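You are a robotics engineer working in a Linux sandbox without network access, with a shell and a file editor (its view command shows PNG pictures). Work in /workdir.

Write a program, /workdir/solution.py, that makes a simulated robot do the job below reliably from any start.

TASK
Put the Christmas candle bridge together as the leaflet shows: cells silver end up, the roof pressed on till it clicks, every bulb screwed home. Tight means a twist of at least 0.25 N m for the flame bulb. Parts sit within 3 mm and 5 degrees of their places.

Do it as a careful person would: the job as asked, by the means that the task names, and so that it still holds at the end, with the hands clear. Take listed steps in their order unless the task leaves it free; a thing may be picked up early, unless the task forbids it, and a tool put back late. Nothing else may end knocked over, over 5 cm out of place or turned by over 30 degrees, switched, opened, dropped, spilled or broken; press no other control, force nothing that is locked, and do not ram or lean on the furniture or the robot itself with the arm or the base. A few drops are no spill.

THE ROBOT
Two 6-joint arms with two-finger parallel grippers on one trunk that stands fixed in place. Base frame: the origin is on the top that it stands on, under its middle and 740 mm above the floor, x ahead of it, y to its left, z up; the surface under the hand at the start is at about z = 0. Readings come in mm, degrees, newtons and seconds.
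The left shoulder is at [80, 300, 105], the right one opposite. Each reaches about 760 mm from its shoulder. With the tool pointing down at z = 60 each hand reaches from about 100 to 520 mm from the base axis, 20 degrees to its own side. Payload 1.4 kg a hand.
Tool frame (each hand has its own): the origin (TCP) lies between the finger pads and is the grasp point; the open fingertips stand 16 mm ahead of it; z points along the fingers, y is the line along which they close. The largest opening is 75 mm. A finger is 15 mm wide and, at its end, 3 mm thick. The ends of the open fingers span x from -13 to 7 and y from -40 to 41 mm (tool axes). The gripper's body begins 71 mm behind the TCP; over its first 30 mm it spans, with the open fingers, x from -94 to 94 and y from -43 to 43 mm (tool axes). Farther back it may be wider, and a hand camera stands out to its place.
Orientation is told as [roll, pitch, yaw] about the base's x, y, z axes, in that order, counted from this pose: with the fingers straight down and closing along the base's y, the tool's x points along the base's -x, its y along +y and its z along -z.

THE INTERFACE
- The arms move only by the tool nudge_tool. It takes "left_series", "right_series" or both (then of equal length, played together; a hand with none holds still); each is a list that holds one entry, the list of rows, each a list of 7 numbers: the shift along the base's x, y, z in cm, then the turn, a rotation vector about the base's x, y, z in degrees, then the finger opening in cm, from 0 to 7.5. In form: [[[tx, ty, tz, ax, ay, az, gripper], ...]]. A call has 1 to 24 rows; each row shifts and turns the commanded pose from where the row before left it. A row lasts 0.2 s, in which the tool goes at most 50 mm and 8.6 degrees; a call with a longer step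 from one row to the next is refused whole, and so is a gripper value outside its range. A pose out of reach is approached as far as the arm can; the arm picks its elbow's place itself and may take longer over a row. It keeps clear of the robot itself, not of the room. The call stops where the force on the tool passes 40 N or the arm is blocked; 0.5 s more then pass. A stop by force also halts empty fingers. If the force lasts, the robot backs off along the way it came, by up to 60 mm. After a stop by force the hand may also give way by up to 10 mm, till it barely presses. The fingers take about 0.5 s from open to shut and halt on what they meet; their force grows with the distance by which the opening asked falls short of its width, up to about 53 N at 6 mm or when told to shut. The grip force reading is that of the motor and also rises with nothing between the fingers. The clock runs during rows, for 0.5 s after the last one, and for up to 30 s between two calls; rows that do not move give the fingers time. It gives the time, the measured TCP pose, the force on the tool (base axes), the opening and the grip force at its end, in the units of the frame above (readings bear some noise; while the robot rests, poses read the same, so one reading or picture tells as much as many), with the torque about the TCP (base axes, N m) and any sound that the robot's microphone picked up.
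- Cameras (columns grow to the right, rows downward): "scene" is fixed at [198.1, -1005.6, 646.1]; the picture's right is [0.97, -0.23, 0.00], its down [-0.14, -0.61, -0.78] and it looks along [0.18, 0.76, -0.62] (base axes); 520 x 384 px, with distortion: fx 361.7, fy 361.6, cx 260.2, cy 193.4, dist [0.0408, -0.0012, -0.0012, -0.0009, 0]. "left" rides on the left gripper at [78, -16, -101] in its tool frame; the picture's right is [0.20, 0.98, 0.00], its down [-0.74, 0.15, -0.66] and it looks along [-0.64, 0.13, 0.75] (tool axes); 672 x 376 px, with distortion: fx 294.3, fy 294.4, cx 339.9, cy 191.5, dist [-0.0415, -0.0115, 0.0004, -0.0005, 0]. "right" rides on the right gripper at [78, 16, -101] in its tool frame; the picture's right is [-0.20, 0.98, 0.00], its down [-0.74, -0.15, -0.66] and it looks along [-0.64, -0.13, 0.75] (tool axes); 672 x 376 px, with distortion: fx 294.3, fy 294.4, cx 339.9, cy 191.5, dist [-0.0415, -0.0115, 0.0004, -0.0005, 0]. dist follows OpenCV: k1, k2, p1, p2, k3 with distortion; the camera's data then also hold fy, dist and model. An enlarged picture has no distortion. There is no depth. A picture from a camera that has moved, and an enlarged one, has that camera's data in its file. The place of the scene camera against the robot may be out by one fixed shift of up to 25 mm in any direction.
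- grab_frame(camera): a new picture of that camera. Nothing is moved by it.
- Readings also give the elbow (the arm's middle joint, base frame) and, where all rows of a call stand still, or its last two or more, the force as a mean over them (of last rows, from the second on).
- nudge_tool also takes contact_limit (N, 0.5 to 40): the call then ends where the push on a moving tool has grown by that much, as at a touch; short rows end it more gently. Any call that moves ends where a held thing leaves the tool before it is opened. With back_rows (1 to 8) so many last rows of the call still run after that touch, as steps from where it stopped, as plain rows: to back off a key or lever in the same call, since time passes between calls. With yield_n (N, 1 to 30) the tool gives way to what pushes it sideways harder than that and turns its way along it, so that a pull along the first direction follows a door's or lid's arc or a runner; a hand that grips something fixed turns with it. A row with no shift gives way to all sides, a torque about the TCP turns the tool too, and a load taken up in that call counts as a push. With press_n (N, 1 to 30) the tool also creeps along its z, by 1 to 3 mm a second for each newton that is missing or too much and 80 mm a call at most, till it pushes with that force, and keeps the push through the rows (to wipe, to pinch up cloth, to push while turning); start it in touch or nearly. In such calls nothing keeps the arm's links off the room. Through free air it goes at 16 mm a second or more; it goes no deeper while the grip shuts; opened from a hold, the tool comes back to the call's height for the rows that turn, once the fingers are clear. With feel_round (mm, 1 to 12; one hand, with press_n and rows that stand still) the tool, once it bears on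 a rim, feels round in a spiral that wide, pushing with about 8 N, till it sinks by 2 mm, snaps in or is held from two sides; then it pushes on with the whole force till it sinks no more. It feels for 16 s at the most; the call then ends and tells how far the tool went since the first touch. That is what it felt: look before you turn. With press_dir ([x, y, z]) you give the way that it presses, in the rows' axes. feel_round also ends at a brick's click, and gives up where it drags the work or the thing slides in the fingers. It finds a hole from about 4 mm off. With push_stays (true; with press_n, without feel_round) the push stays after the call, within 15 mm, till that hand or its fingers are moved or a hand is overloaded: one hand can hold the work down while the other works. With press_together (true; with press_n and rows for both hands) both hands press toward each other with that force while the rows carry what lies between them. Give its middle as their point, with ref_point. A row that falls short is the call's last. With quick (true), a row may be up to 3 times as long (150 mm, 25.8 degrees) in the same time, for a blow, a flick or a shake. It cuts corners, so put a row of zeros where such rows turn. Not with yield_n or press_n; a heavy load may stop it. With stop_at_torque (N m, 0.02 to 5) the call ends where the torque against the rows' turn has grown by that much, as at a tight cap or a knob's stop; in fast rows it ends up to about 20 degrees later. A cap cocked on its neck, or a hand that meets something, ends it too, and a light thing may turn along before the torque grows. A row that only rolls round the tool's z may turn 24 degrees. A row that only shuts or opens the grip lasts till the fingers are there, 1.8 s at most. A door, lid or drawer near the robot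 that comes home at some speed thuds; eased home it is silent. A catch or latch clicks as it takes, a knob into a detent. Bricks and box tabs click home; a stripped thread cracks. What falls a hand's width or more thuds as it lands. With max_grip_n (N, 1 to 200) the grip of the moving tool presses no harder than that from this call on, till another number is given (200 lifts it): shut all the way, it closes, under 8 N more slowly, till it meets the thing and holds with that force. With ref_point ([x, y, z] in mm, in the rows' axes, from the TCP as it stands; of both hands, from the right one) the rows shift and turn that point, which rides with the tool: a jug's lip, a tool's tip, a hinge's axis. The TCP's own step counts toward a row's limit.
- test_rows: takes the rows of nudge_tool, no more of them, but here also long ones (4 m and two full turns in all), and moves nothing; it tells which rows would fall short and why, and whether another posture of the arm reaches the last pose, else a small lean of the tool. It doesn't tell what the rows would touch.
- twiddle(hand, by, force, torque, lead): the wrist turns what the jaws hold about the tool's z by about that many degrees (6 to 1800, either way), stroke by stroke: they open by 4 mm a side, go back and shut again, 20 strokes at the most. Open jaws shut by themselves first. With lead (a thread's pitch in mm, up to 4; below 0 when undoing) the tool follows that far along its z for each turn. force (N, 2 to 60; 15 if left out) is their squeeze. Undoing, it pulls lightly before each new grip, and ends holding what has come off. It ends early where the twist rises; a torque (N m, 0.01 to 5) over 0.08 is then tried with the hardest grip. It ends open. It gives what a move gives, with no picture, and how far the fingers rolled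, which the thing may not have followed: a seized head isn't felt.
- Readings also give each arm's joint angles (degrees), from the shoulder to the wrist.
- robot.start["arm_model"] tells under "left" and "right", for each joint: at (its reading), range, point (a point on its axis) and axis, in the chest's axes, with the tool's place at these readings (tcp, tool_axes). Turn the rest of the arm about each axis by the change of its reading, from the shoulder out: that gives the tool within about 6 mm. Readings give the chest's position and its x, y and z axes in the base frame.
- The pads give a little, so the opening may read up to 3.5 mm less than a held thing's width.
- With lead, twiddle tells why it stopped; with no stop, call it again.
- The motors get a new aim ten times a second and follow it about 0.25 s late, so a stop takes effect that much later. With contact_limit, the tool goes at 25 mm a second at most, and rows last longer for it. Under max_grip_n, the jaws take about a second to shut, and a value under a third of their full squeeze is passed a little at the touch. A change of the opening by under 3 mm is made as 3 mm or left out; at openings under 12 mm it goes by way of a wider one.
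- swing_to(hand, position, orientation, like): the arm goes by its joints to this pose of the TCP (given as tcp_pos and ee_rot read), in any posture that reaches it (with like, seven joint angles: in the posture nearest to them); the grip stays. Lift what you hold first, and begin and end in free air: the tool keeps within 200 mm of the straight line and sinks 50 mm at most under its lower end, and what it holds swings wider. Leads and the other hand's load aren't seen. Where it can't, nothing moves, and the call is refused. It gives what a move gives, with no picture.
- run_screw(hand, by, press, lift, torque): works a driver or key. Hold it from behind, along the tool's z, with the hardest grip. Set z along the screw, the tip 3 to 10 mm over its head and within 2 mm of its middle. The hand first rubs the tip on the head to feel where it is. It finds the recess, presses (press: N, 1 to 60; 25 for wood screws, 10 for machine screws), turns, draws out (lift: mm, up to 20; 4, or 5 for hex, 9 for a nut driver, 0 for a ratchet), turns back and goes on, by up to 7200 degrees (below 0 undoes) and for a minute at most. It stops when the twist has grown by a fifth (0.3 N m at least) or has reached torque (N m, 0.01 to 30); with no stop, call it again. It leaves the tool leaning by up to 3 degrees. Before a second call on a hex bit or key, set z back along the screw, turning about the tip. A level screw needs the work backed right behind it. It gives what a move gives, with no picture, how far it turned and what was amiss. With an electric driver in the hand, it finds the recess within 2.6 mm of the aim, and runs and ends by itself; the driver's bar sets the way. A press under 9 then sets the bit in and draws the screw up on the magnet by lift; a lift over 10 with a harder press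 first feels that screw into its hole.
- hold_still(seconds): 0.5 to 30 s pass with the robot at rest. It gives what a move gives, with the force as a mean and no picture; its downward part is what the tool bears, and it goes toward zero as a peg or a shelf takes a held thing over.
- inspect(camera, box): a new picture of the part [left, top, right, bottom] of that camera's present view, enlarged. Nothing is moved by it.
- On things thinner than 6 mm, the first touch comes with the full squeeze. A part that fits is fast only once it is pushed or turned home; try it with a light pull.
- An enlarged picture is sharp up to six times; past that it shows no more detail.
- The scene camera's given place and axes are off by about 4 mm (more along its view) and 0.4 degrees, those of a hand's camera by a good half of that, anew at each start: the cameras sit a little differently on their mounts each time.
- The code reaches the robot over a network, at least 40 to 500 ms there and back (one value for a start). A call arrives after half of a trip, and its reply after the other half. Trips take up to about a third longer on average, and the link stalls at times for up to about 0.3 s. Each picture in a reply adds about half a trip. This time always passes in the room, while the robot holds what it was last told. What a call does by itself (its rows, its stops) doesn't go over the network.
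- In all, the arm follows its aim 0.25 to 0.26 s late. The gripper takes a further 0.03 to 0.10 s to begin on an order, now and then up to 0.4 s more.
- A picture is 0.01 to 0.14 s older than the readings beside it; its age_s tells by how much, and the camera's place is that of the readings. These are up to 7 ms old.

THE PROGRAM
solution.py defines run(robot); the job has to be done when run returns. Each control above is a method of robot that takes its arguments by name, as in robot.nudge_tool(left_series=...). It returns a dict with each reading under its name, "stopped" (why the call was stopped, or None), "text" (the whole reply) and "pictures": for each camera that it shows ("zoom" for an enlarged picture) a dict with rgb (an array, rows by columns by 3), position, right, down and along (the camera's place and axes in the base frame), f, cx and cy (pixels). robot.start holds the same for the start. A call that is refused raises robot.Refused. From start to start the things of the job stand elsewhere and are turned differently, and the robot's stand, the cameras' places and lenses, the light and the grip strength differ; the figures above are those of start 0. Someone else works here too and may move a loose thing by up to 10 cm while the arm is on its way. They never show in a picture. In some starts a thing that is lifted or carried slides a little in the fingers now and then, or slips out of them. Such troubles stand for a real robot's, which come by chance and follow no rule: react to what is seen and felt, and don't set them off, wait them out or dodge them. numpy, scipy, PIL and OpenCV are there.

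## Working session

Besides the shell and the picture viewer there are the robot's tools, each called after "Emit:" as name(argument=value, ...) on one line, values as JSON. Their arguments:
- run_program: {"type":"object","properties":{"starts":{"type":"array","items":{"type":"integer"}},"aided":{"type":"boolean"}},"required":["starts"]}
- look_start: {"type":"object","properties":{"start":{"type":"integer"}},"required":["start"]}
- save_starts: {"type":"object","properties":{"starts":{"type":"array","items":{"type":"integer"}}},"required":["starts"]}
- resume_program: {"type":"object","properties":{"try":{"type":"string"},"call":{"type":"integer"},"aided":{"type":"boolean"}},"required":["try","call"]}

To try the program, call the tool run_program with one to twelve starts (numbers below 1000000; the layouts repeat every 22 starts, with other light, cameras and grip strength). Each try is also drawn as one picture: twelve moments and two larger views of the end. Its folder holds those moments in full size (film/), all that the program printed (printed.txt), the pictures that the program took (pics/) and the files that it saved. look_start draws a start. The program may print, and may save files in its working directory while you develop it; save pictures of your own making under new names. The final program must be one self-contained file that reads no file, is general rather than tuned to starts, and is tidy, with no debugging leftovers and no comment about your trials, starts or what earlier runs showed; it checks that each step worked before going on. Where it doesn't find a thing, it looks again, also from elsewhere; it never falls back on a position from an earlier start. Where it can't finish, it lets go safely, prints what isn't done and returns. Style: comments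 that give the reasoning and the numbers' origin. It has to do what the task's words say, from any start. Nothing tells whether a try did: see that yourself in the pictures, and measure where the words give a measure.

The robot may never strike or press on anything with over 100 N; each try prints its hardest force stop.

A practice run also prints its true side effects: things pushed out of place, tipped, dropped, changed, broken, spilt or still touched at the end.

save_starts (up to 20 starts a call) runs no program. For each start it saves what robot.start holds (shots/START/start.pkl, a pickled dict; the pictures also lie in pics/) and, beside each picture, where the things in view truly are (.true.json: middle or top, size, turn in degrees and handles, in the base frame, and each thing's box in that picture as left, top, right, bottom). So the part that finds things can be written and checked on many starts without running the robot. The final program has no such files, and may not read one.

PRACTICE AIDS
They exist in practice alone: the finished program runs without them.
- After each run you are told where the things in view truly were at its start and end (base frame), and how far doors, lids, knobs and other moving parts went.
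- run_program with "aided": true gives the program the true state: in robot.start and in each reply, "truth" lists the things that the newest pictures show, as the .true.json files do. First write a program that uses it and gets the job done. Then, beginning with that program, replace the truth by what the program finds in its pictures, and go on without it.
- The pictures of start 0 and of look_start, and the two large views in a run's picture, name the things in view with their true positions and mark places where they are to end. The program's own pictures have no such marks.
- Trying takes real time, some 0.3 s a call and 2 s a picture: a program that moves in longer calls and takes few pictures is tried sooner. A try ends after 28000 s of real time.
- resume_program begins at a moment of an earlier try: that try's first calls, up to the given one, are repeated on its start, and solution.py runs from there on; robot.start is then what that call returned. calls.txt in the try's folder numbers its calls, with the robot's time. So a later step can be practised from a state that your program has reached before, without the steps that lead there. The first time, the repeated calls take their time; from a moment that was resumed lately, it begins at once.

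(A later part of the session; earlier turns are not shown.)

```bash
cd /workdir && cat src/f_move.py; cat src/h_crew.py
```

```text
# ---------------------------------------------------------------- moving an arm

class Trouble(Exception):
    """A step did not work; the job looks at where things are now and goes on from there."""


class Hand(Arm):
    """An arm that moves. Its angles q are those of the links: the motors' readings with the gears' play taken out."""
    # Both measured by stepping each joint to and fro: a motor stays this far behind its aim, and a link behind its motor.
    STICK = np.radians([0.04, 0.2, 0.17, 0.39, 0.35, 0.35])
    PLAY = np.radians([0.13, 0.13, 0.13, 0.09, 0.09, 0.1])

    def __init__(self, robot, hand, belief, sounds):
        super().__init__(robot.start, hand)
        self.robot, self.belief, self.sounds, self.reply = robot, belief, sounds, robot.start
        belief.add(self, np.diag(self.DOUBT ** 2))
        self.aim, self.motors, self.flank = read_pose(robot.start, hand), self.q, np.zeros(6)
        self.opening, self.load, self.parking = 75.0, None, None
        self.adrift = False  # whether a stop or a press has left it unclear where the robot's own aim is
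        self.barred = False  # whether the last move was cut short to keep off the robot's body
        self.first_picture = Picture(robot.start["pictures"][hand])
        self.mount = pose((78.2, 16.2 * self.sign, -100.6), self.camera[:3, :3])  # as the pictures' data have it
        self.bias = (self.aim @ self.mount - self.first_picture.given)[:3, 3]

    def reading(self, name):
        return np.array(self.reply[f"{self.hand}_{name}"], float)

    def call(self, control, **arguments):
        self.reply = control(**arguments)
        if self.reply.get("heard"):
            self.sounds.append(str(self.reply["heard"]))

    def lens(self, pic=None, opening=None):
        """A picture told where it was taken from and where the fingers are in it; or a stand-in, to see what one would show."""
        pic = pic or self.first_picture
        pic.T = self.eye()
        own = fingers(self.reading("finger_gap") if opening is None else opening) + CARRIAGE
        pic.covered = pic.grown(pic.paint(pic.blank(), own, self.tool()), 2)
        return pic

    def play(self, q, flank):
        """A link lags the way its motor last went, unless its weight holds it against one flank."""
        return self.PLAY * np.clip(self.terms(q)[3] / 0.15 - flank, -1, 1)

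    def send(self, aims, still=2, **options):
        """Play one row for each aim, then rows at rest. Returns why the arm stopped, or None."""
        steps = [gap(A, B) for A, B in zip([self.aim] + aims, aims)] + [np.zeros(6)] * still
        rows = [[*(s[:3] / 10), *np.degrees(s[3:]), float(self.opening) / 10] for s in steps]
        for i in range(0, len(rows), 24):
            self.call(self.robot.nudge_tool, **{self.hand + "_series": [rows[i:i + 24]]}, **options)
            stop = self.note(aims[i:i + 24])
            if stop:
                return stop
        return None

    def note(self, aims):
        """Take in the reply to a move. After a stop, or a row that fell short, the next rows count from where the tool is."""
        stop = self.reply["stopped"] or ("out of reach" if "out of reach" in self.reply["text"] else None)
        self.barred = "robot's body" in self.reply["text"]
        if stop:
            self.call(self.robot.hold_still, seconds=0.7)  # such a reply comes while the arm still moves
            aims, self.aim, self.adrift = [], read_pose(self.reply, self.hand), True
        motors = self.inverse(read_pose(self.reply, self.hand))
        way = [motors]
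        if aims:
            self.aim = aims[-1]
            way = self.inverse(np.array(aims))
            way = way + (motors - way[-1]) * np.linspace(0, 1, len(way) + 1)[1:, None]
        for q in way:
            self.flank = np.clip(self.flank + (q - self.motors) / self.PLAY, -1, 1)
            self.motors = q
        self.belief.arrive(self, motors + self.play(motors, self.flank))
        return stop

    def note_picture(self, pic):
        """Now and then an arm creeps on by a millimetre or two after its move; a picture tells the readings of its own moment."""
        self.motors = self.inverse(shifted(pic.given, self.bias) @ inv(self.mount))
        self.belief.arrive(self, self.motors + self.play(self.motors, self.flank))

    def aims_for(self, Q):
        """The poses to command so that the links pass through Q: each joint is led by what friction and play take."""
        lead = np.clip((self.inverse(self.aim) - self.motors) / self.STICK, -1, 1)
        flank, last, aims = self.flank, self.q, []
        for q in Q:
            lead = np.clip(lead + (q - last) / (0.15 * DEG), -1, 1)
            flank = np.clip(flank + (q - last) / (0.15 * DEG), -1, 1)
            aims.append(self.forward(np.clip(q - self.play(q, flank) + lead * self.STICK, *self.limits.T)))
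            last = q
        return aims

    def follow(self, Q, speed=42.0, still=2):
        """Go along the postures Q at `speed` mm a row at most, easing in and out of the corners. This ends within about 2 mm."""
        way = np.vstack([self.q, Q])
        way = way[np.r_[True, length(np.diff(way, axis=0)) > 1e-6]]
        if len(way) < 2:
            return None
        at = np.r_[0, np.cumsum(length(np.diff(way, axis=0)))]
        heads = unit(np.diff(way, axis=0) * LEVERS)
        corners = at[np.r_[True, (heads[1:] * heads[:-1]).sum(1) < 0.94, True]]
        fine = np.linspace(0, at[-1], int(at[-1] / 4) + 3)
        T = self.forward(np.array([np.interp(fine, at, x) for x in way.T]).T)
        shift = np.linalg.norm(np.diff(T[:, :3, 3], axis=0), axis=1)
        turn = np.linalg.norm(np.diff(T[:, :3, :3], axis=0), axis=(1, 2)) / math.sqrt(2)
        eased = np.sqrt(15 ** 2 + 50 * np.abs(fine[1:, None] - corners).min(1))
        # A row may be 50 mm and 8.6 degrees; the rest is left for the lead against friction.
        rows = np.r_[0, np.cumsum(np.max([shift / speed, turn / (6.5 * DEG), np.diff(fine) / eased], 0))]
        marks = np.interp(np.linspace(0, rows[-1], math.ceil(rows[-1]) + 1)[1:], rows, fine)
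        aims = self.aims_for(np.array([np.interp(marks, at, x) for x in way.T]).T)
        stop = self.send(in_short_steps(self.aim, aims), still)
        if still and not stop:
            # The robot does not tell where a press left its aim; where a free move ends shows it.
            astray = gap(T[-1], self.forward(self.q))
            if norm(astray[:3]) > (20 if self.adrift else 7) or norm(astray[3:]) > 3 * DEG:
                self.aim, self.adrift = moved(self.aim, astray), True
                return "it ended far from its aim"
            self.aim, self.adrift = shifted(self.aim, astray[:3] * (1.0 if self.adrift else 0.25)), False
        return stop

    def line(self, start, goal, step=6.0):
        """The postures along a straight way of the tool, without its beginning."""
        move = gap(start, goal)
        count = math.ceil(max(norm(move[:3]) / step, norm(move[3:]) / (3 * DEG), 1))
        return self.solve(np.array([moved(start, move * s) for s in np.arange(1, count + 1) / count]))

    def above(self, T, height):
        """The pose from which the tool comes down to T; at the end of its reach it is also drawn back, or it could not rise."""
        out = (T[..., :3, 3] - self.foot) * (1, 1, 0)
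        back = np.clip((np.linalg.norm(out, axis=-1, keepdims=True) - 620) / 100, 0, 0.6)
        return shifted(T, height * (EZ - back * unit(out)))

    def turn_joints(self, dq):
        """Add a small turn of the joints to the aim as it is. Calls that may yield run more smoothly, and scatter half as much."""
        T = self.forward(np.linspace(self.motors, self.motors + dq, int(length(dq) / 5) + 2))
        stop = self.send([moved(self.aim, gap(T[0], row)) for row in T[1:]], yield_n=30)
        if stop:
            raise Trouble(f"the {self.hand} hand was stopped: {stop}")

    def shift(self, X, d):
        """Shift the point X, which rides with the tool, by d. The wrist rests: it sticks for 3 mm whenever it turns back."""
        _, points, axes = self.links(self.q)
        self.turn_joints(np.r_[np.linalg.solve(cross(axes[:3], X - points[:3]).T, d), 0, 0, 0])

    def settle(self, goal, within):
        """Shift until the point between the pads is where the goal puts it, or the hand has met something just short of there."""
        free = max(self.reading("ft_force")[2], 0)
        for k in range(7):
            miss = goal[:3, 3] - self.tool()[:3, 3]
            if norm(miss) < within + 0.2 * k or norm(miss) > 15 or k == 6 or self.reading("ft_force")[2] > free + 6:
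                break
            self.shift(self.tool()[:3, 3], miss)
        if norm(miss) > 3.5:
            raise Trouble(f"the {self.hand} hand does not get to its place")

    def swing(self, T, height):
        """The shoulder's turn that lifts the pose T by this height, and where that leaves it.

        The work is about level with the shoulder, so this is nearly straight up, and no other joint's sticking bends the way."""
        _, points, axes = self.links(self.q)
        turn = height / cross(axes[1], T[:3, 3] - points[1])[2]
        return turn * np.eye(6)[1], turned(T, axes[1] * turn, points[1])

    def downward(self):
        """Straight down, as the readings have it."""
        return (self.forward(self.q)[:3, :3] @ self.tool()[:3, :3].T @ -EZ).tolist()

    def press(self, force, rows=4):
        """Creep down, by about a third of a millimetre for each row and newton, until the tool pushes with this force."""
        way, before = np.array(self.downward()), read_pose(self.reply, self.hand)
        self.call(self.robot.nudge_tool, **{self.hand + "_series": [[[0] * 6 + [self.opening / 10]] * rows]},
                  press_n=force, press_dir=way.tolist())
        went = gap(before, read_pose(self.reply, self.hand))[:3] @ way
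        self.note([shifted(self.aim, way * (went + force / 4 * (not self.adrift)))])
        self.adrift = True

    def lean_on(self, depth):
        """Put the aim so much lower: the soft arm then pushes on what it holds with about a newton for each millimetre."""
        self.send([shifted(self.aim, depth * np.array(self.downward()))], 0)

    def twist(self, X, turn):
        """Turn about the upright through X. Returns the torque against the turn."""
        start = self.tool()
        shares = np.linspace(0, 1, math.ceil(abs(turn) / (7 * DEG)) + 1)
        T = self.forward(self.solve(np.array([turned(start, EZ * turn * s, X) for s in shares])))
        if np.isnan(T).any():
            raise Trouble("the turn is out of reach")
        stop = self.send([moved(self.aim, gap(T[0], row)) for row in T[1:]])
        if stop:
            raise Trouble(f"the {self.hand} hand was stopped: {stop}")
        return -np.sign(turn) * self.reading("ft_torque")[2]

    def set_opening(self, opening, force=200, rows=3):
        self.opening = opening
        self.send([], rows, max_grip_n=force)

    def balls(self, opening=None):
        """The hand and its load as balls in the tool's axes."""
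        balls = hand_balls(self.sign, self.reading("finger_gap") if opening is None else opening)
        return balls if self.load is None else np.vstack([balls, self.load.kind.balls_at(self.load.grip)])

    def prisms(self, q):
        """This arm in the posture q, as an obstacle to the other."""
        eye, points, axes = self.links(q)
        links = [(pose(c), np.array([0, 0, 44.0]), 44.0) for c in arm_balls(points, axes)[0]]
        return links + [(eye @ self.tcp @ T, half, r) for T, half, r in (slab((-94, -62, -200), (100, 62, -50)),
                                                                       slab((-60, -50, -50), (30, 50, 30)))]


def in_short_steps(start, aims):
    """The same aims, with more put between wherever a step would be too long for one row."""
    short = []
    for aim in aims:
        step = gap(start, aim)
        count = int(max(norm(step[:3]) / 49, norm(step[3:]) / (8.4 * DEG))) + 1
        short += [moved(start, step * k / count) for k in range(1, count)] + [aim]
        start = aim
    return short


# ---------------------------------------------------------------- moving about and looking round

def clarity(rays):
    """How well a thing shows at the end of each ray, up to 1: near, and at a slant, since from above a cell is just a dot."""
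    distance = np.linalg.norm(rays, axis=-1)
    slant = np.linalg.norm(rays[..., :2], axis=-1) / distance
    return (distance < 680) * np.minimum((380 / distance) ** 2, 1) * np.clip(slant / 0.55, 0.4, 1)


class Crew(Scene):
    """Both arms at the table: one works while the other keeps out of the way."""
    CRUISE = 75.0  # between two jobs a hand stays above this height: a sleeve on a peg reaches to 74 mm

    def __init__(self, robot):
        super().__init__(robot)
        self.rng, self.album, self.parked = np.random.default_rng(0), [], set()
        self.grid = self.wants = None
        self.perches = {hand: self.lookouts(hand) for hand in self.hands}

    def room(self, hand, without=(), floor=0.0, now=False):
        """The obstacles for one arm, with the other arm where it is parked, or where it is `now`."""
        fixed = [rod(58, (-12, 0, 0), (-12, 0, 115)), rod(30, (22, 0, 60), (-175, 0, 600))]  # the mast between the arms
        for arm in self.hands:
            foot = (arm.base[:3, 3] + arm.foot) * (0.5, 0.5, 0)
            fixed += [rod(50, foot, foot + 140 * EZ), slab(foot - (37, 101, 0), foot + (37, 101, 22))]
            if arm is not hand and (now or arm.parking is not None):
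                fixed += arm.prisms(arm.q if now else arm.parking)
        behind = [slab((TABLE[1, 0], -1500, 0), (900, 1500, 1500))]
        if self.leaflet is None:
            behind.append(slab((120, -690, 0), (900, 250, 300)))  # wherever behind the bridge it may stand
        fixed += [(self.site @ T, half, r) for T, half, r in behind]
        for thing in self.things + [self.leaflet] * bool(self.leaflet):
            if thing not in without and not thing.holder:
                fixed += [(self.where(thing) @ T, half, r) for T, half, r in thing.kind.prisms]
        return Room(hand, fixed, floor)

    def go(self, hand, q, floor=CRUISE, still=3):
        """Bring an arm to the posture q by a free way."""
        if hand.leeway(q) < 0:
            raise Trouble("out of reach")
        balls = hand.balls(None if hand.load else max(hand.opening, hand.reading("finger_gap")))
        way = find_route(self.room(hand, floor=floor, now=True), hand.q, q, balls, self.rng)
        if way is None and floor > 0:
            way = find_route(self.room(hand, now=True), hand.q, q, balls, self.rng)
        if way is None:
            raise Trouble("no free way")
        self.parked.discard(hand)
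        stop = hand.follow(np.array(way[1:]), still=still)
        if stop:
            raise Trouble(f"the {hand.hand} arm was stopped on its way: {stop}")

    def find_parking(self, hand):
        """A raised posture that is turned outward as far as there is room, with the elbow over the arm's own foot."""
        Q = np.radians([(turn, back, 80 - back, 80, 90, 0) for back in (0, -15, -30) for turn in (-75, -95, -55, -115, -35, -135)])
        hand.parking = Q[np.argmax(np.minimum(self.room(hand).clearance(Q, hand.balls(75)), 22))]

    def park(self, hand):
        if hand not in self.parked:
            self.go(hand, hand.parking, still=0)
            self.parked.add(hand)

    def use(self, hand):
        for other in self.hands:
            if other is not hand:
                self.park(other)

    def look(self, hand):
        """Take a picture and learn from it. Returns the things seen."""
        data = self.robot.grab_frame(camera=hand.hand)["pictures"][hand.hand]
        pic = self.picture(hand, data)
        seen = self.study(hand, pic)
        if self.leaflet is None:
            self.album.append((hand, [h.q for h in self.hands], hand.reading("finger_gap"), data))
        else:
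            self.tick_off(pic)
        return seen

    def look_from(self, hand, q, floor):
        """Look from the posture q; where the arm does not get there, what it sees instead will do."""
        self.use(hand)
        with contextlib.suppress(Trouble):
            self.go(hand, q, floor)
        self.look(hand)

    def look_at(self, hand, X):
        q = self.best_view(hand, X[None], np.ones(1), 130)[0]
        if q is not None:
            self.look_from(hand, q, 110)

    def enlarged(self, hand, X, size):
        """A picture of what lies within `size` mm of the points X."""
        whole = hand.lens()
        uv = whole.project(np.atleast_2d(X))
        half = np.ptp(uv, axis=0) / 2 + size * whole.scale(np.atleast_2d(X)[0])
        half = np.clip(max(half[0] / whole.w, half[1] / whole.h), 0.09, 0.41) * np.array([whole.w, whole.h])
        middle = np.clip((uv.min(0) + uv.max(0)) / 2, half + 1, (whole.w, whole.h) - half - 1)
        box = [int(a) for a in (*(middle - half), *(middle + half))]
        return self.picture(hand, self.robot.inspect(camera=hand.hand, box=box)["pictures"]["zoom"])

    def measure_fingers(self, hand):
        """Find the fingertips in the first pictures: the camera sits some 2 mm differently on its mount each time."""
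        views = []
        for *_, data in [entry for entry in self.album if entry[0] is hand]:
            pic = Picture(data, self.gains[hand.hand])
            pic.T = pose()
            pic.covered[int(pic.c[1] + 0.34 * pic.f):] = 1  # farther back the fingers' shape is only roughly modelled
            views.append((pic, []))
        fit = fit_edges(views, fingers(hand.reading("finger_gap")), hand.tcp, spread(2, 0.15), (12, 8, 5, 3, 2))
        if fit.share > 0.5:
            hand.tcp = fit.T

    def table_points(self):
        """Points spread over the part of the table that an arm can reach."""
        grid = np.stack(np.meshgrid(*(np.arange(lo + 15, hi, 30.0) for lo, hi in TABLE.T), [10.0]), -1).reshape(-1, 3)
        X = apply(self.site, grid)
        keep = np.min([np.linalg.norm(X - hand.foot, axis=1) for hand in self.hands], 0) < 760
        if self.leaflet:
            keep &= LEAFLET.pieces[0].distance(apply(inv(self.leaflet.T), X)) > 0
        return X[keep]

    def lookouts(self, hand):
        """Postures, but for the first joint, in which the camera looks down from 270 to 480 mm; few of all postures do."""
        Q = np.radians(self.rng.uniform((0, -45, 45, 35, 40, -112), (0, 40, 130, 84, 140, 112), (25000, 6)))
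        eye = hand.forward(Q) @ hand.camera
        return Q[(eye[:, 2, 2] < -0.72) & (eye[:, 2, 3] > 270) & (eye[:, 2, 3] < 480)]

    def best_view(self, hand, X, wants, floor, with_bridge=False):
        """The posture that shows most of the wanted points X at little travel: it, its worth, and how well each point shows."""
        Q = self.rng.choice(self.perches[hand], 900)
        Q[:, 0] = np.radians(self.rng.uniform(-115, 85, len(Q)))
        eye, lens = hand.eye(Q), hand.lens()
        keep = (eye @ hand.tcp)[:, 2, 3] > floor + 35

        def showing(eyes, points):
            C = apply(inv(eyes), points)
            return lens.shows(lens.pixels(C), 25) * clarity(points - eyes[:, None, :3, 3])

        if with_bridge:
            keep &= (showing(eye, apply(self.bridge.T, STEPS)) > 0).sum(1) >= 4
        Q, shown = Q[keep][:300], showing(eye[keep][:300], X)
        worth = shown @ wants / (1 + length(Q - hand.q) / 1500) * (length(Q - hand.q) > 60)
        room, order = self.room(hand, floor=floor), np.argsort(-worth)
        for some in (order[i:i + 30] for i in range(0, len(order), 30)):
            for k in some[room.clearance(Q[some], hand.balls()) > 25]:
                return Q[k], worth[k], shown[k]
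        return None, 0.0, None

    def tick_off(self, pic):
        """Lower the wish to look again at the points of the table that this picture shows bare or explained."""
        uv = pic.project(self.grid)
        ok = pic.shows(uv, 10)
        u, v = np.round(uv[ok]).astype(int).T
        odd = pic.grown(pic.grown(~(pic.shades["table"] | self.explained(pic)), -1), 10)
        self.wants[ok] *= 1 - clarity(self.grid[ok] - pic.T[:3, 3]) * np.where(odd[v, u], 0.15, 0.9)

    def all_found(self):
        return all(len(self.loose(kind)) + sum(t.kind is kind for t in self.placed()) >= kind.count for kind in PARTS + HOLDERS)

    def search(self, near=None, least=0, most=40):
        """Look over the table from ever new places, first round the point `near`, until no part is missing."""
        if near is not None:
            self.wants = 0.02 + (np.linalg.norm((self.grid - near)[:, :2], axis=1) < 130)
        for k in range(most):
            if k >= least and self.all_found():
                break
            # A thing that was seen only once or twice counts for as much as a hand's breadth of unseen table.
            unsure = [apply(t.T, t.kind.centre) for t in self.things if t.sightings < 3]
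            X, wants = np.vstack([self.grid, *unsure]), np.r_[self.wants, np.full(len(unsure), 12 * self.wants.max())]
            views = {hand: self.best_view(hand, X, wants, 130) for hand in self.hands}
            hand = max(views, key=lambda h: views[h][1] * (0.5 if h in self.parked else 1))
            q, _, shown = views[hand]
            if q is not None:
                self.look_from(hand, q, 110)
                self.wants *= 1 - 0.3 * shown[:len(self.grid)]

    def rise(self):
        """Lift both hands blindly. They start at the top of what they reach with the fingers down, so they also lean outward."""
        for hand in self.hands:
            T, outward = hand.aim, rot(EZ * hand.sign * hand.q[0])
            hand.send([turned(shifted(T, 12 * k * EZ), outward @ EY * -3.2 * k * DEG, T[:3, 3] + 12 * k * EZ) for k in range(1, 11)], 0)

    def spot_bridge(self):
        """Look from high up until the bridge is found. These postures are drawn back and turned inward, so nothing is near."""
        for hand in self.hands[::-1]:
            home = hand.q
            for turn in (22, 45, 0):
                hand.follow(np.radians([[max(turn, hand.q[0] / DEG * (turn == 0)), -15, 92, 84, 62, 90]]), still=3)
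                data = self.robot.grab_frame(camera=hand.hand)["pictures"][hand.hand]
                self.gains[hand.hand] = balance(data)
                pic = self.picture(hand, data)
                T, score = find_bridge(pic)
                if score > 0.33:
                    self.bridge = self.add(BRIDGE, T)
                    if self.track(hand, pic, self.bridge, T):
                        self.site = self.bridge.T
                        return
                    self.forget(self.bridge)
            hand.follow(home[None], still=0)
        raise Trouble("the bridge is nowhere to be seen")

    def survey(self):
        """Calibrate both arms on the bridge, then find everything else."""
        self.rise()
        self.spot_bridge()
        for hand in self.hands:
            self.find_parking(hand)
        X = self.table_points()
        # The leaflet stands behind the bridge; its front edge has to be seen before anything goes lower.
        wants = 1.0 + 3 * (np.abs(apply(inv(self.site), X)[:, 0] - 100) < 70)
        for hand in self.hands[::-1]:
            self.use(hand)
            for k in range(7):
                q, _, shown = self.best_view(hand, X, wants, 215, with_bridge=k < 5)
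                if q is not None:
                    self.look_from(hand, q, 190)
                    wants *= 1 - 0.6 * shown
                if k == 1:
                    self.measure_fingers(hand)
                    hand.set_opening(0, rows=1)  # shut fingers hide less
            self.site = self.bridge.T
        self.review()
        self.search()

    def review(self):
        """Go through the first pictures again, now that it is known where they were taken from."""
        now = {hand: hand.q for hand in self.hands}

        def pictures():
            for hand, postures, opening, data in self.album:
                for arm, q in zip(self.hands, postures):
                    self.belief.arrive(arm, q)
                yield hand, self.picture(hand, data, opening)

        self.find_leaflet(pic for _, pic in pictures())
        self.grid = self.table_points()
        self.wants = np.ones(len(self.grid))
        for hand, pic in pictures():
            self.study(hand, pic)
            self.tick_off(pic)
        for hand, q in now.items():
            self.belief.arrive(hand, q)
```

```bash
cd /workdir && cat src/g_scene.py
```

```text
# ---------------------------------------------------------------- keeping track of what is where

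class Scene:
    """The things on the table, kept up to date from the hands' pictures."""
    CELL_SIZE = 6.0  # of the floor map

    def __init__(self, robot):
        self.robot, self.belief, self.sounds = robot, Belief(), []
        self.hands = [Hand(robot, name, self.belief, self.sounds) for name in HANDS]
        self.gains = {name: balance(data) for name, data in robot.start["pictures"].items()}
        self.things, self.bridge, self.leaflet, self.site = [], None, None, None

    def loose(self, kind):
        """The things of this kind that wait on the table and were seen often enough to be sure of, best seen first."""
        return sorted((t for t in self.things if t.kind is kind and t.sightings >= 3 and t.place is None and not t.holder),
                      key=lambda t: -t.sightings)

    def placed(self):
        return [t for t in self.things if t.place is not None]

    def where(self, thing):
        if thing.holder:
            return thing.holder.tool() @ thing.grip
        return thing.T if thing.place is None else self.bridge.T @ thing.place

    def forget(self, thing):
        if thing in self.things:
            self.things.remove(thing)
        self.belief.remove(thing)

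    def picture(self, hand, data, opening=None):
        pic = Picture(data, self.gains[hand.hand])
        hand.note_picture(pic)
        return hand.lens(pic, opening)

    def others(self, pic, thing):
        """What may hide part of the thing."""
        eye, found = pic.T[:3, 3], []
        ray = apply(self.where(thing), thing.kind.centre) - eye
        there = [(t.kind, self.where(t)) for t in self.things + [self.leaflet] * bool(self.leaflet) if t is not thing]
        for kind, T in there + [(LINK, pose(X)) for hand in self.hands for X in arm_balls(*hand.links(hand.q)[1:])[0]]:
            to = apply(T, kind.centre) - eye
            if norm(to - ray * np.clip(to @ ray / (ray @ ray), 0, 1)) < kind.radius + thing.kind.radius:
                found.append((kind.pieces, T))
        return found

    def fit(self, pic, thing, S, begin=None, pieces=None, widest=16):
        """Fit the thing's edges, searching as far as the covariance S lets its corners stray."""
        T, kind = self.where(thing), thing.kind
        scale = pic.scale(T[:3, 3])
        stray = math.sqrt(np.trace(S[:3, :3]) / 2 + np.trace(S[3:, 3:]) * kind.radius ** 2 / 3) * min(scale, 5.0)
        reach = min(max(2 + 2 * stray, 3) if begin is None else max(0.13 * kind.radius * min(scale, 5.0), 4), widest)
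        reaches = np.geomspace(reach, 2, 2 + int(reach / 4.5)).round().astype(int)
        pieces = pieces or (kind.close if pic.enlarged else kind.pieces)
        return fit_edges([(pic, self.others(pic, thing))], pieces, T, S, reaches, begin)

    def colours(self, pic, thing, T, shade=None):
        """Of the pixels where its body should show at T: the shares in its own colour and in the table's, and their number."""
        mask = cv2.erode(pic.paint(pic.blank(), thing.kind.body, T), np.ones((3, 3), np.uint8))
        v, u = np.nonzero(mask & (pic.covered == 0))
        step = 1 + len(u) // 150
        v, u = v[::step], u[::step]
        rays, depth = pic.rays(np.c_[u, v]), np.full((2, len(u)), np.inf)
        for pieces, S in [(thing.kind.pieces, T), *self.others(pic, thing)]:
            for s in pieces:
                if isinstance(s, Solid):
                    row = int(S is not T or s not in thing.kind.body)
                    depth[row] = np.minimum(depth[row], s.entry(apply(inv(S), pic.T[:3, 3]), rays @ S[:3, :3]))
        v, u = v[depth[0] < depth[1]], u[depth[0] < depth[1]]
        if len(u) == 0:
            return 0.0, 0.0, 0
        return pic.shades[shade or thing.kind.shade][v, u].mean(), pic.shades["table"][v, u].mean(), len(u) * step

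    def track(self, hand, pic, thing, begin=None):
        """Look for a thing where it should be. True if it is there, False if it is not, None if the picture cannot tell."""
        H, S = self.belief.seen_from(hand, thing)
        fit = self.fit(pic, thing, S, begin)
        own, table, count = self.colours(pic, thing, fit.T)
        step = gap(thing.T, fit.T)
        if fit.hits >= 10 and fit.share > 0.55 and own > 0.35 and step @ np.linalg.solve(S, step) < 40:
            self.belief.absorb(H, S, step, fit.info)
            pic.T = hand.eye()
            thing.sightings, thing.misses = thing.sightings + 1, 0
            self.snap(thing)
            if thing.kind is PEG_STRIP and has_holes(pic, thing.T):
                thing.kind = BULB_STRIP
            return True
        own, table, count = self.colours(pic, thing, thing.T)
        return False if count > 40 and (table > 0.5 or own < 0.2) else None

    def level(self, X):
        """The height of what a part at X lies on: the table, or the bridge's plate if it has fallen there."""
        x, y, _ = apply(inv(self.bridge.T), X)
        return PLATE_TOP * (RED_PARTS[0].distance(np.array([x, y, PLATE_TOP / 2])) < 0)

    def snap(self, thing):
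        """Once a thing's height and tilt are plain, and they are those of a rest, it is taken to rest exactly so."""
        doubt = self.belief.doubt(thing)
        if not 0.3 ** 2 < doubt[2, 2] < 1.6 ** 2 or thing.sightings < 3:
            return
        for rest, _ in thing.kind.rests:
            up = thing.T[:3, :3] @ rest[2, :3]
            centre = apply(thing.T, thing.kind.centre)
            T = turned(thing.T, rotvec(turn_between(up, EZ)), centre)
            drop = T[2, 3] - rest[2, 3] - self.level(centre)
            if angle(up, EZ) < 5 * DEG and abs(drop) < 2.6:
                self.belief.pin(None, thing, shifted(T, -drop * EZ), spread((300, 300, 0.25), (0.3, 0.3, 60)))

    def add(self, kind, T):
        thing = Thing(kind, T)
        self.belief.add(thing, first_doubt(kind, T))
        self.things.append(thing)
        return thing

    def on_the_table(self, pic, X):
        """Whether a thing could stand at X and be seen there."""
        eye, p, M = pic.T[:3, 3], apply(inv(self.site), X), inv(self.leaflet.T)
        return ((TABLE[0] < p[:2]).all() and (p[:2] < TABLE[1]).all() and norm(X - eye) < 750 and norm(X[:2]) > 60
                and not any((np.abs(X - hand.base[:3, 3])[:2] < (42, 108)).all() for hand in self.hands)
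                and not LEAFLET.pieces[0].hides(apply(M, eye), apply(M, X[None]))[0])

    def explained(self, pic, missed=(), colours=None):
        """The pixels on known things, or on their pieces of these colours."""
        mask = pic.blank()
        for thing in self.things:
            if thing not in missed:
                pic.paint(mask, [s for s in thing.kind.pieces if not colours or s.colour in colours], self.where(thing))
        return pic.grown(mask, 2) > 0

    def discover(self, hand, pic, missed):
        """Find things in the holders' seats, and in the patches of colour that no known thing explains."""
        for thing in [t for t in self.things if t.kind.seats and t not in missed]:
            for kind, at in thing.kind.seats:
                T = thing.T @ pose(at)
                if (not any(norm(self.where(t)[:3, 3] - T[:3, 3]) < 15 for t in self.things if t.kind is kind and t not in missed)
                        and self.colours(pic, Thing(kind, T), T)[0] > 0.3):
                    self.admit(hand, pic, [(kind, T)], missed)
        paper = pic.paint(pic.blank(), LEAFLET.pieces, self.leaflet.T) > 0
        for shade, kinds, alike in (("wood", HOLDERS, ("wood", "yellow")), ("green", [CELL], ("green",)),
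                                    ("dark", [ROOF], ("slate", "dark", "white", "silver", "green", "yellow", "wood", None)),
                                    ("white", [SLEEVE], ("white", "silver", "slate", None)),
                                    ("gold", [DISH, BULB], ("yellow",)), ("warm", [DISH, BULB], ("wood", "yellow"))):
            patches = pic.shades[shade] & ~self.explained(pic, missed, alike) & (pic.covered == 0)
            votes = np.where(patches, 1, np.where(self.explained(pic, missed) | (pic.covered > 0), -0.2, -1)).astype(np.float32)
            _, _, stats, centres = cv2.connectedComponentsWithStats(patches.astype(np.uint8) if shade == "green" else pic.grown(pic.grown(patches & ~paper, -1), 1))
            for (_, _, w, h, area), uv in zip(stats[1:], centres[1:]):
                X = pic.on_level(uv, 15)
                fitting = [k for k in kinds if 0.2 < area / pic.scale(X) ** 2 / k.face < (6 if k in PARTS else 2.2)]
                if fitting and self.on_the_table(pic, X):
                    matches = [(score, k, T) for k in fitting
                               for T, score in match_outline(pic, k, votes, uv, max(w, h) / 2, self.level(X))]
                    self.admit(hand, pic, [m[1:] for m in sorted(matches, key=lambda m: -m[0])[:3] if m[0] > 0.45], missed)

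    def admit(self, hand, pic, matches, missed):
        """Take the match whose edges bear it out best for a new thing; it replaces one that was not found there."""
        things, best, best_score = self.things, None, 0
        self.things = [t for t in things if t not in missed]
        for kind, T in matches:
            if pic.shows(pic.project(apply(T, kind.inside))).mean() > 0.85:
                trial = Thing(kind, T)
                fit = self.fit(pic, trial, first_doubt(kind, T), T)
                own, _, count = self.colours(pic, trial, fit.T)
                pure = own > (0.45 if kind is CELL else 0.62)  # a cell is so slim that its surroundings bleed into it
                score = fit.hits - 0.6 * fit.total
                if fit.hits >= 12 and fit.share > 0.68 and score > best_score and pure and count > 8 and abs(fit.T[2, 3] - T[2, 3]) < 22:
                    best, best_score = (kind, T, fit.T), score
        self.things = things
        if best:
            kind, T, fitted = best
            for old in [t for t in missed if t in things and t.kind.shade == kind.shade]:
                if norm(apply(old.T, old.kind.centre) - apply(fitted, kind.centre)) < 0.8 * max(kind.radius, old.kind.radius):
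                    self.forget(old)
            thing = self.add(kind, T)
            if not self.track(hand, pic, thing, fitted):
                self.forget(thing)

    def track_bridge(self, hand, pic):
        if pic.shows(pic.project(apply(self.bridge.T, STEPS))).sum() < 2 and pic.shades["red"].mean() < 0.04:
            return None
        seen = self.track(hand, pic, self.bridge)
        if not seen and not pic.enlarged:
            T, score = find_bridge(pic)
            if score > 0.5:
                seen = self.track(hand, pic, self.bridge, T)
            if score > 0.5 and not seen:  # it may have been pushed
                sure = self.belief.P.copy()
                self.belief.loosen(self.bridge, first_doubt(BRIDGE, T))
                seen = self.track(hand, pic, self.bridge, T)
                if not seen:
                    self.belief.P = sure
        return seen

    def study(self, hand, pic):
        """Take in a picture. Returns the things that it shows."""
        seen = [self.bridge] if self.track_bridge(hand, pic) else []
        if self.leaflet is None:
            return seen
        missed = []
        for thing in sorted(self.things, key=lambda t: -t.sightings):
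            centre = apply(thing.T, thing.kind.centre)
            if thing is self.bridge or thing.holder or thing.place is not None or norm(centre - pic.T[:3, 3]) > 750:
                continue
            if not pic.shows(pic.project(apply(thing.T, thing.kind.inside))).any():
                continue
            found = self.track(hand, pic, thing)
            (seen if found else missed).append(thing)
            thing.misses += found is False
        if not pic.enlarged:
            before = set(self.things)
            self.discover(hand, pic, missed)
            seen += [t for t in self.things if t not in before]
        for thing in missed:
            if thing.misses > (thing.sightings > 2):
                self.forget(thing)
        # Where two entries have run together, the smaller or less seen one was the other thing, or a part of it.
        for thing in seen:
            X = apply(thing.T, thing.kind.inside)
            for other in self.things:
                seated = thing.T[2, 2] > 0.9 and any(kind is thing.kind for kind, _ in other.kind.seats)
                size = round(other.kind.radius / thing.kind.radius - 1)
                if other is not thing and not seated and (size, other.sightings) >= (0, thing.sightings * (size == 0)):
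                    Y = apply(inv(self.where(other)), X)
                    if norm(Y[0]) < 2 * other.kind.radius + 60 and (other.kind.pieces[0].distance(Y) < 0).mean() > 0.33:
                        self.forget(thing)
                        break
        return [t for t in seen if t in self.things]

    def find_leaflet(self, pics):
        """Lay the pictures on the table's plane; the leaflet's front edge is where the table gives way to paper."""
        xs, ys = (np.arange(lo, hi, self.CELL_SIZE) for lo, hi in TABLE.T)
        X = apply(self.site, np.stack(np.meshgrid(xs, ys, [0.0], indexing="ij"), -1)[:, :, 0])
        table, paper = np.zeros((2, len(xs), len(ys)))
        for pic in pics:
            uv = pic.project(X)
            ok = pic.shows(uv) & (np.linalg.norm(X - pic.T[:3, 3], axis=-1) < 750)
            u, v = np.round(uv[ok]).astype(int).T
            table[ok] += pic.shades["table"][v, u]
            paper[ok] += pic.shades["white"][v, u]
        votes = np.clip(paper, 0, 1) - np.clip(table, 0, 2)
        best, best_score = None, -9e9
        x, y = np.meshgrid(np.arange(-12, 13) * self.CELL_SIZE, np.arange(-44, 45) * self.CELL_SIZE, indexing="ij")
        for yaw in np.arange(-14, 15, 2) * DEG:
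            ahead, aside = x * math.cos(yaw) + y * math.sin(yaw), np.abs(y * math.cos(yaw) - x * math.sin(yaw))
            stencil = 1.5 * ((0 < ahead) & (ahead < 30) & (aside < 212)) - 0.5 * ((np.abs(ahead) < 30) & (aside < 250))
            _, score, _, (j, i) = cv2.minMaxLoc(cv2.filter2D(votes, -1, stencil, borderType=cv2.BORDER_CONSTANT))
            if score > best_score:
                best, best_score = self.site @ on_table(xs[i], ys[j], yaw), score
        self.leaflet = Thing(LEAFLET, best)


def first_doubt(kind, T):
    """How far a match may be off. Parts may stand on something or lean against it; round ones need no roll."""
    if kind not in PARTS:
        return spread((60, 60, 0.05), (0.02, 0.02, 10))
    tilt = 3 if T[2, 2] > 0.9 else 14
    return spread((40, 40, 7 if kind is SLEEVE else 4), 0) + spread(0, (tilt, tilt, 10 if kind is ROOF else 0.01), T[:3, :3])


def has_holes(pic, T):
    """The two strips have nearly one outline, but the bulbs' one has holes, a third as bright as the wood between them."""
    holes, wood = (pic.project(apply(T, [(0, y, 17.8) for y in row])) for row in (ROW, (ROW[1:] + ROW[:-1]) / 2))
    holes, wood = (pic.rgb[(*np.round(uv[pic.shows(uv)]).astype(int).T[::-1], 0)] for uv in (holes, wood))
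    return len(holes) > 2 and len(wood) > 1 and np.median(holes) < 0.47 * np.median(wood)


def find_bridge(pic):
    """The bridge's pose from one picture alone, and its score."""
    red = pic.shades["red"]
    # Bare table speaks against the bridge; anything else may be an arm in front of it.
    votes = np.where(red, 1, np.where(pic.shades["table"], -1, -0.3)).astype(np.float32) * (pic.covered == 0)
    _, _, stats, centres = cv2.connectedComponentsWithStats(pic.grown(red, 1))
    found = [(None, 0.0)]
    for k in 1 + np.argsort(-stats[1:, cv2.CC_STAT_AREA])[:2]:
        X = pic.on_level(centres[k], 30)
        if norm(X[:2]) < 900 and stats[k, cv2.CC_STAT_AREA] > 0.12 * BRIDGE.face * pic.scale(X) ** 2:
            found += match_outline(pic, BRIDGE, votes, centres[k], 60 * pic.scale(X))
    return max(found, key=lambda f: f[1])
```

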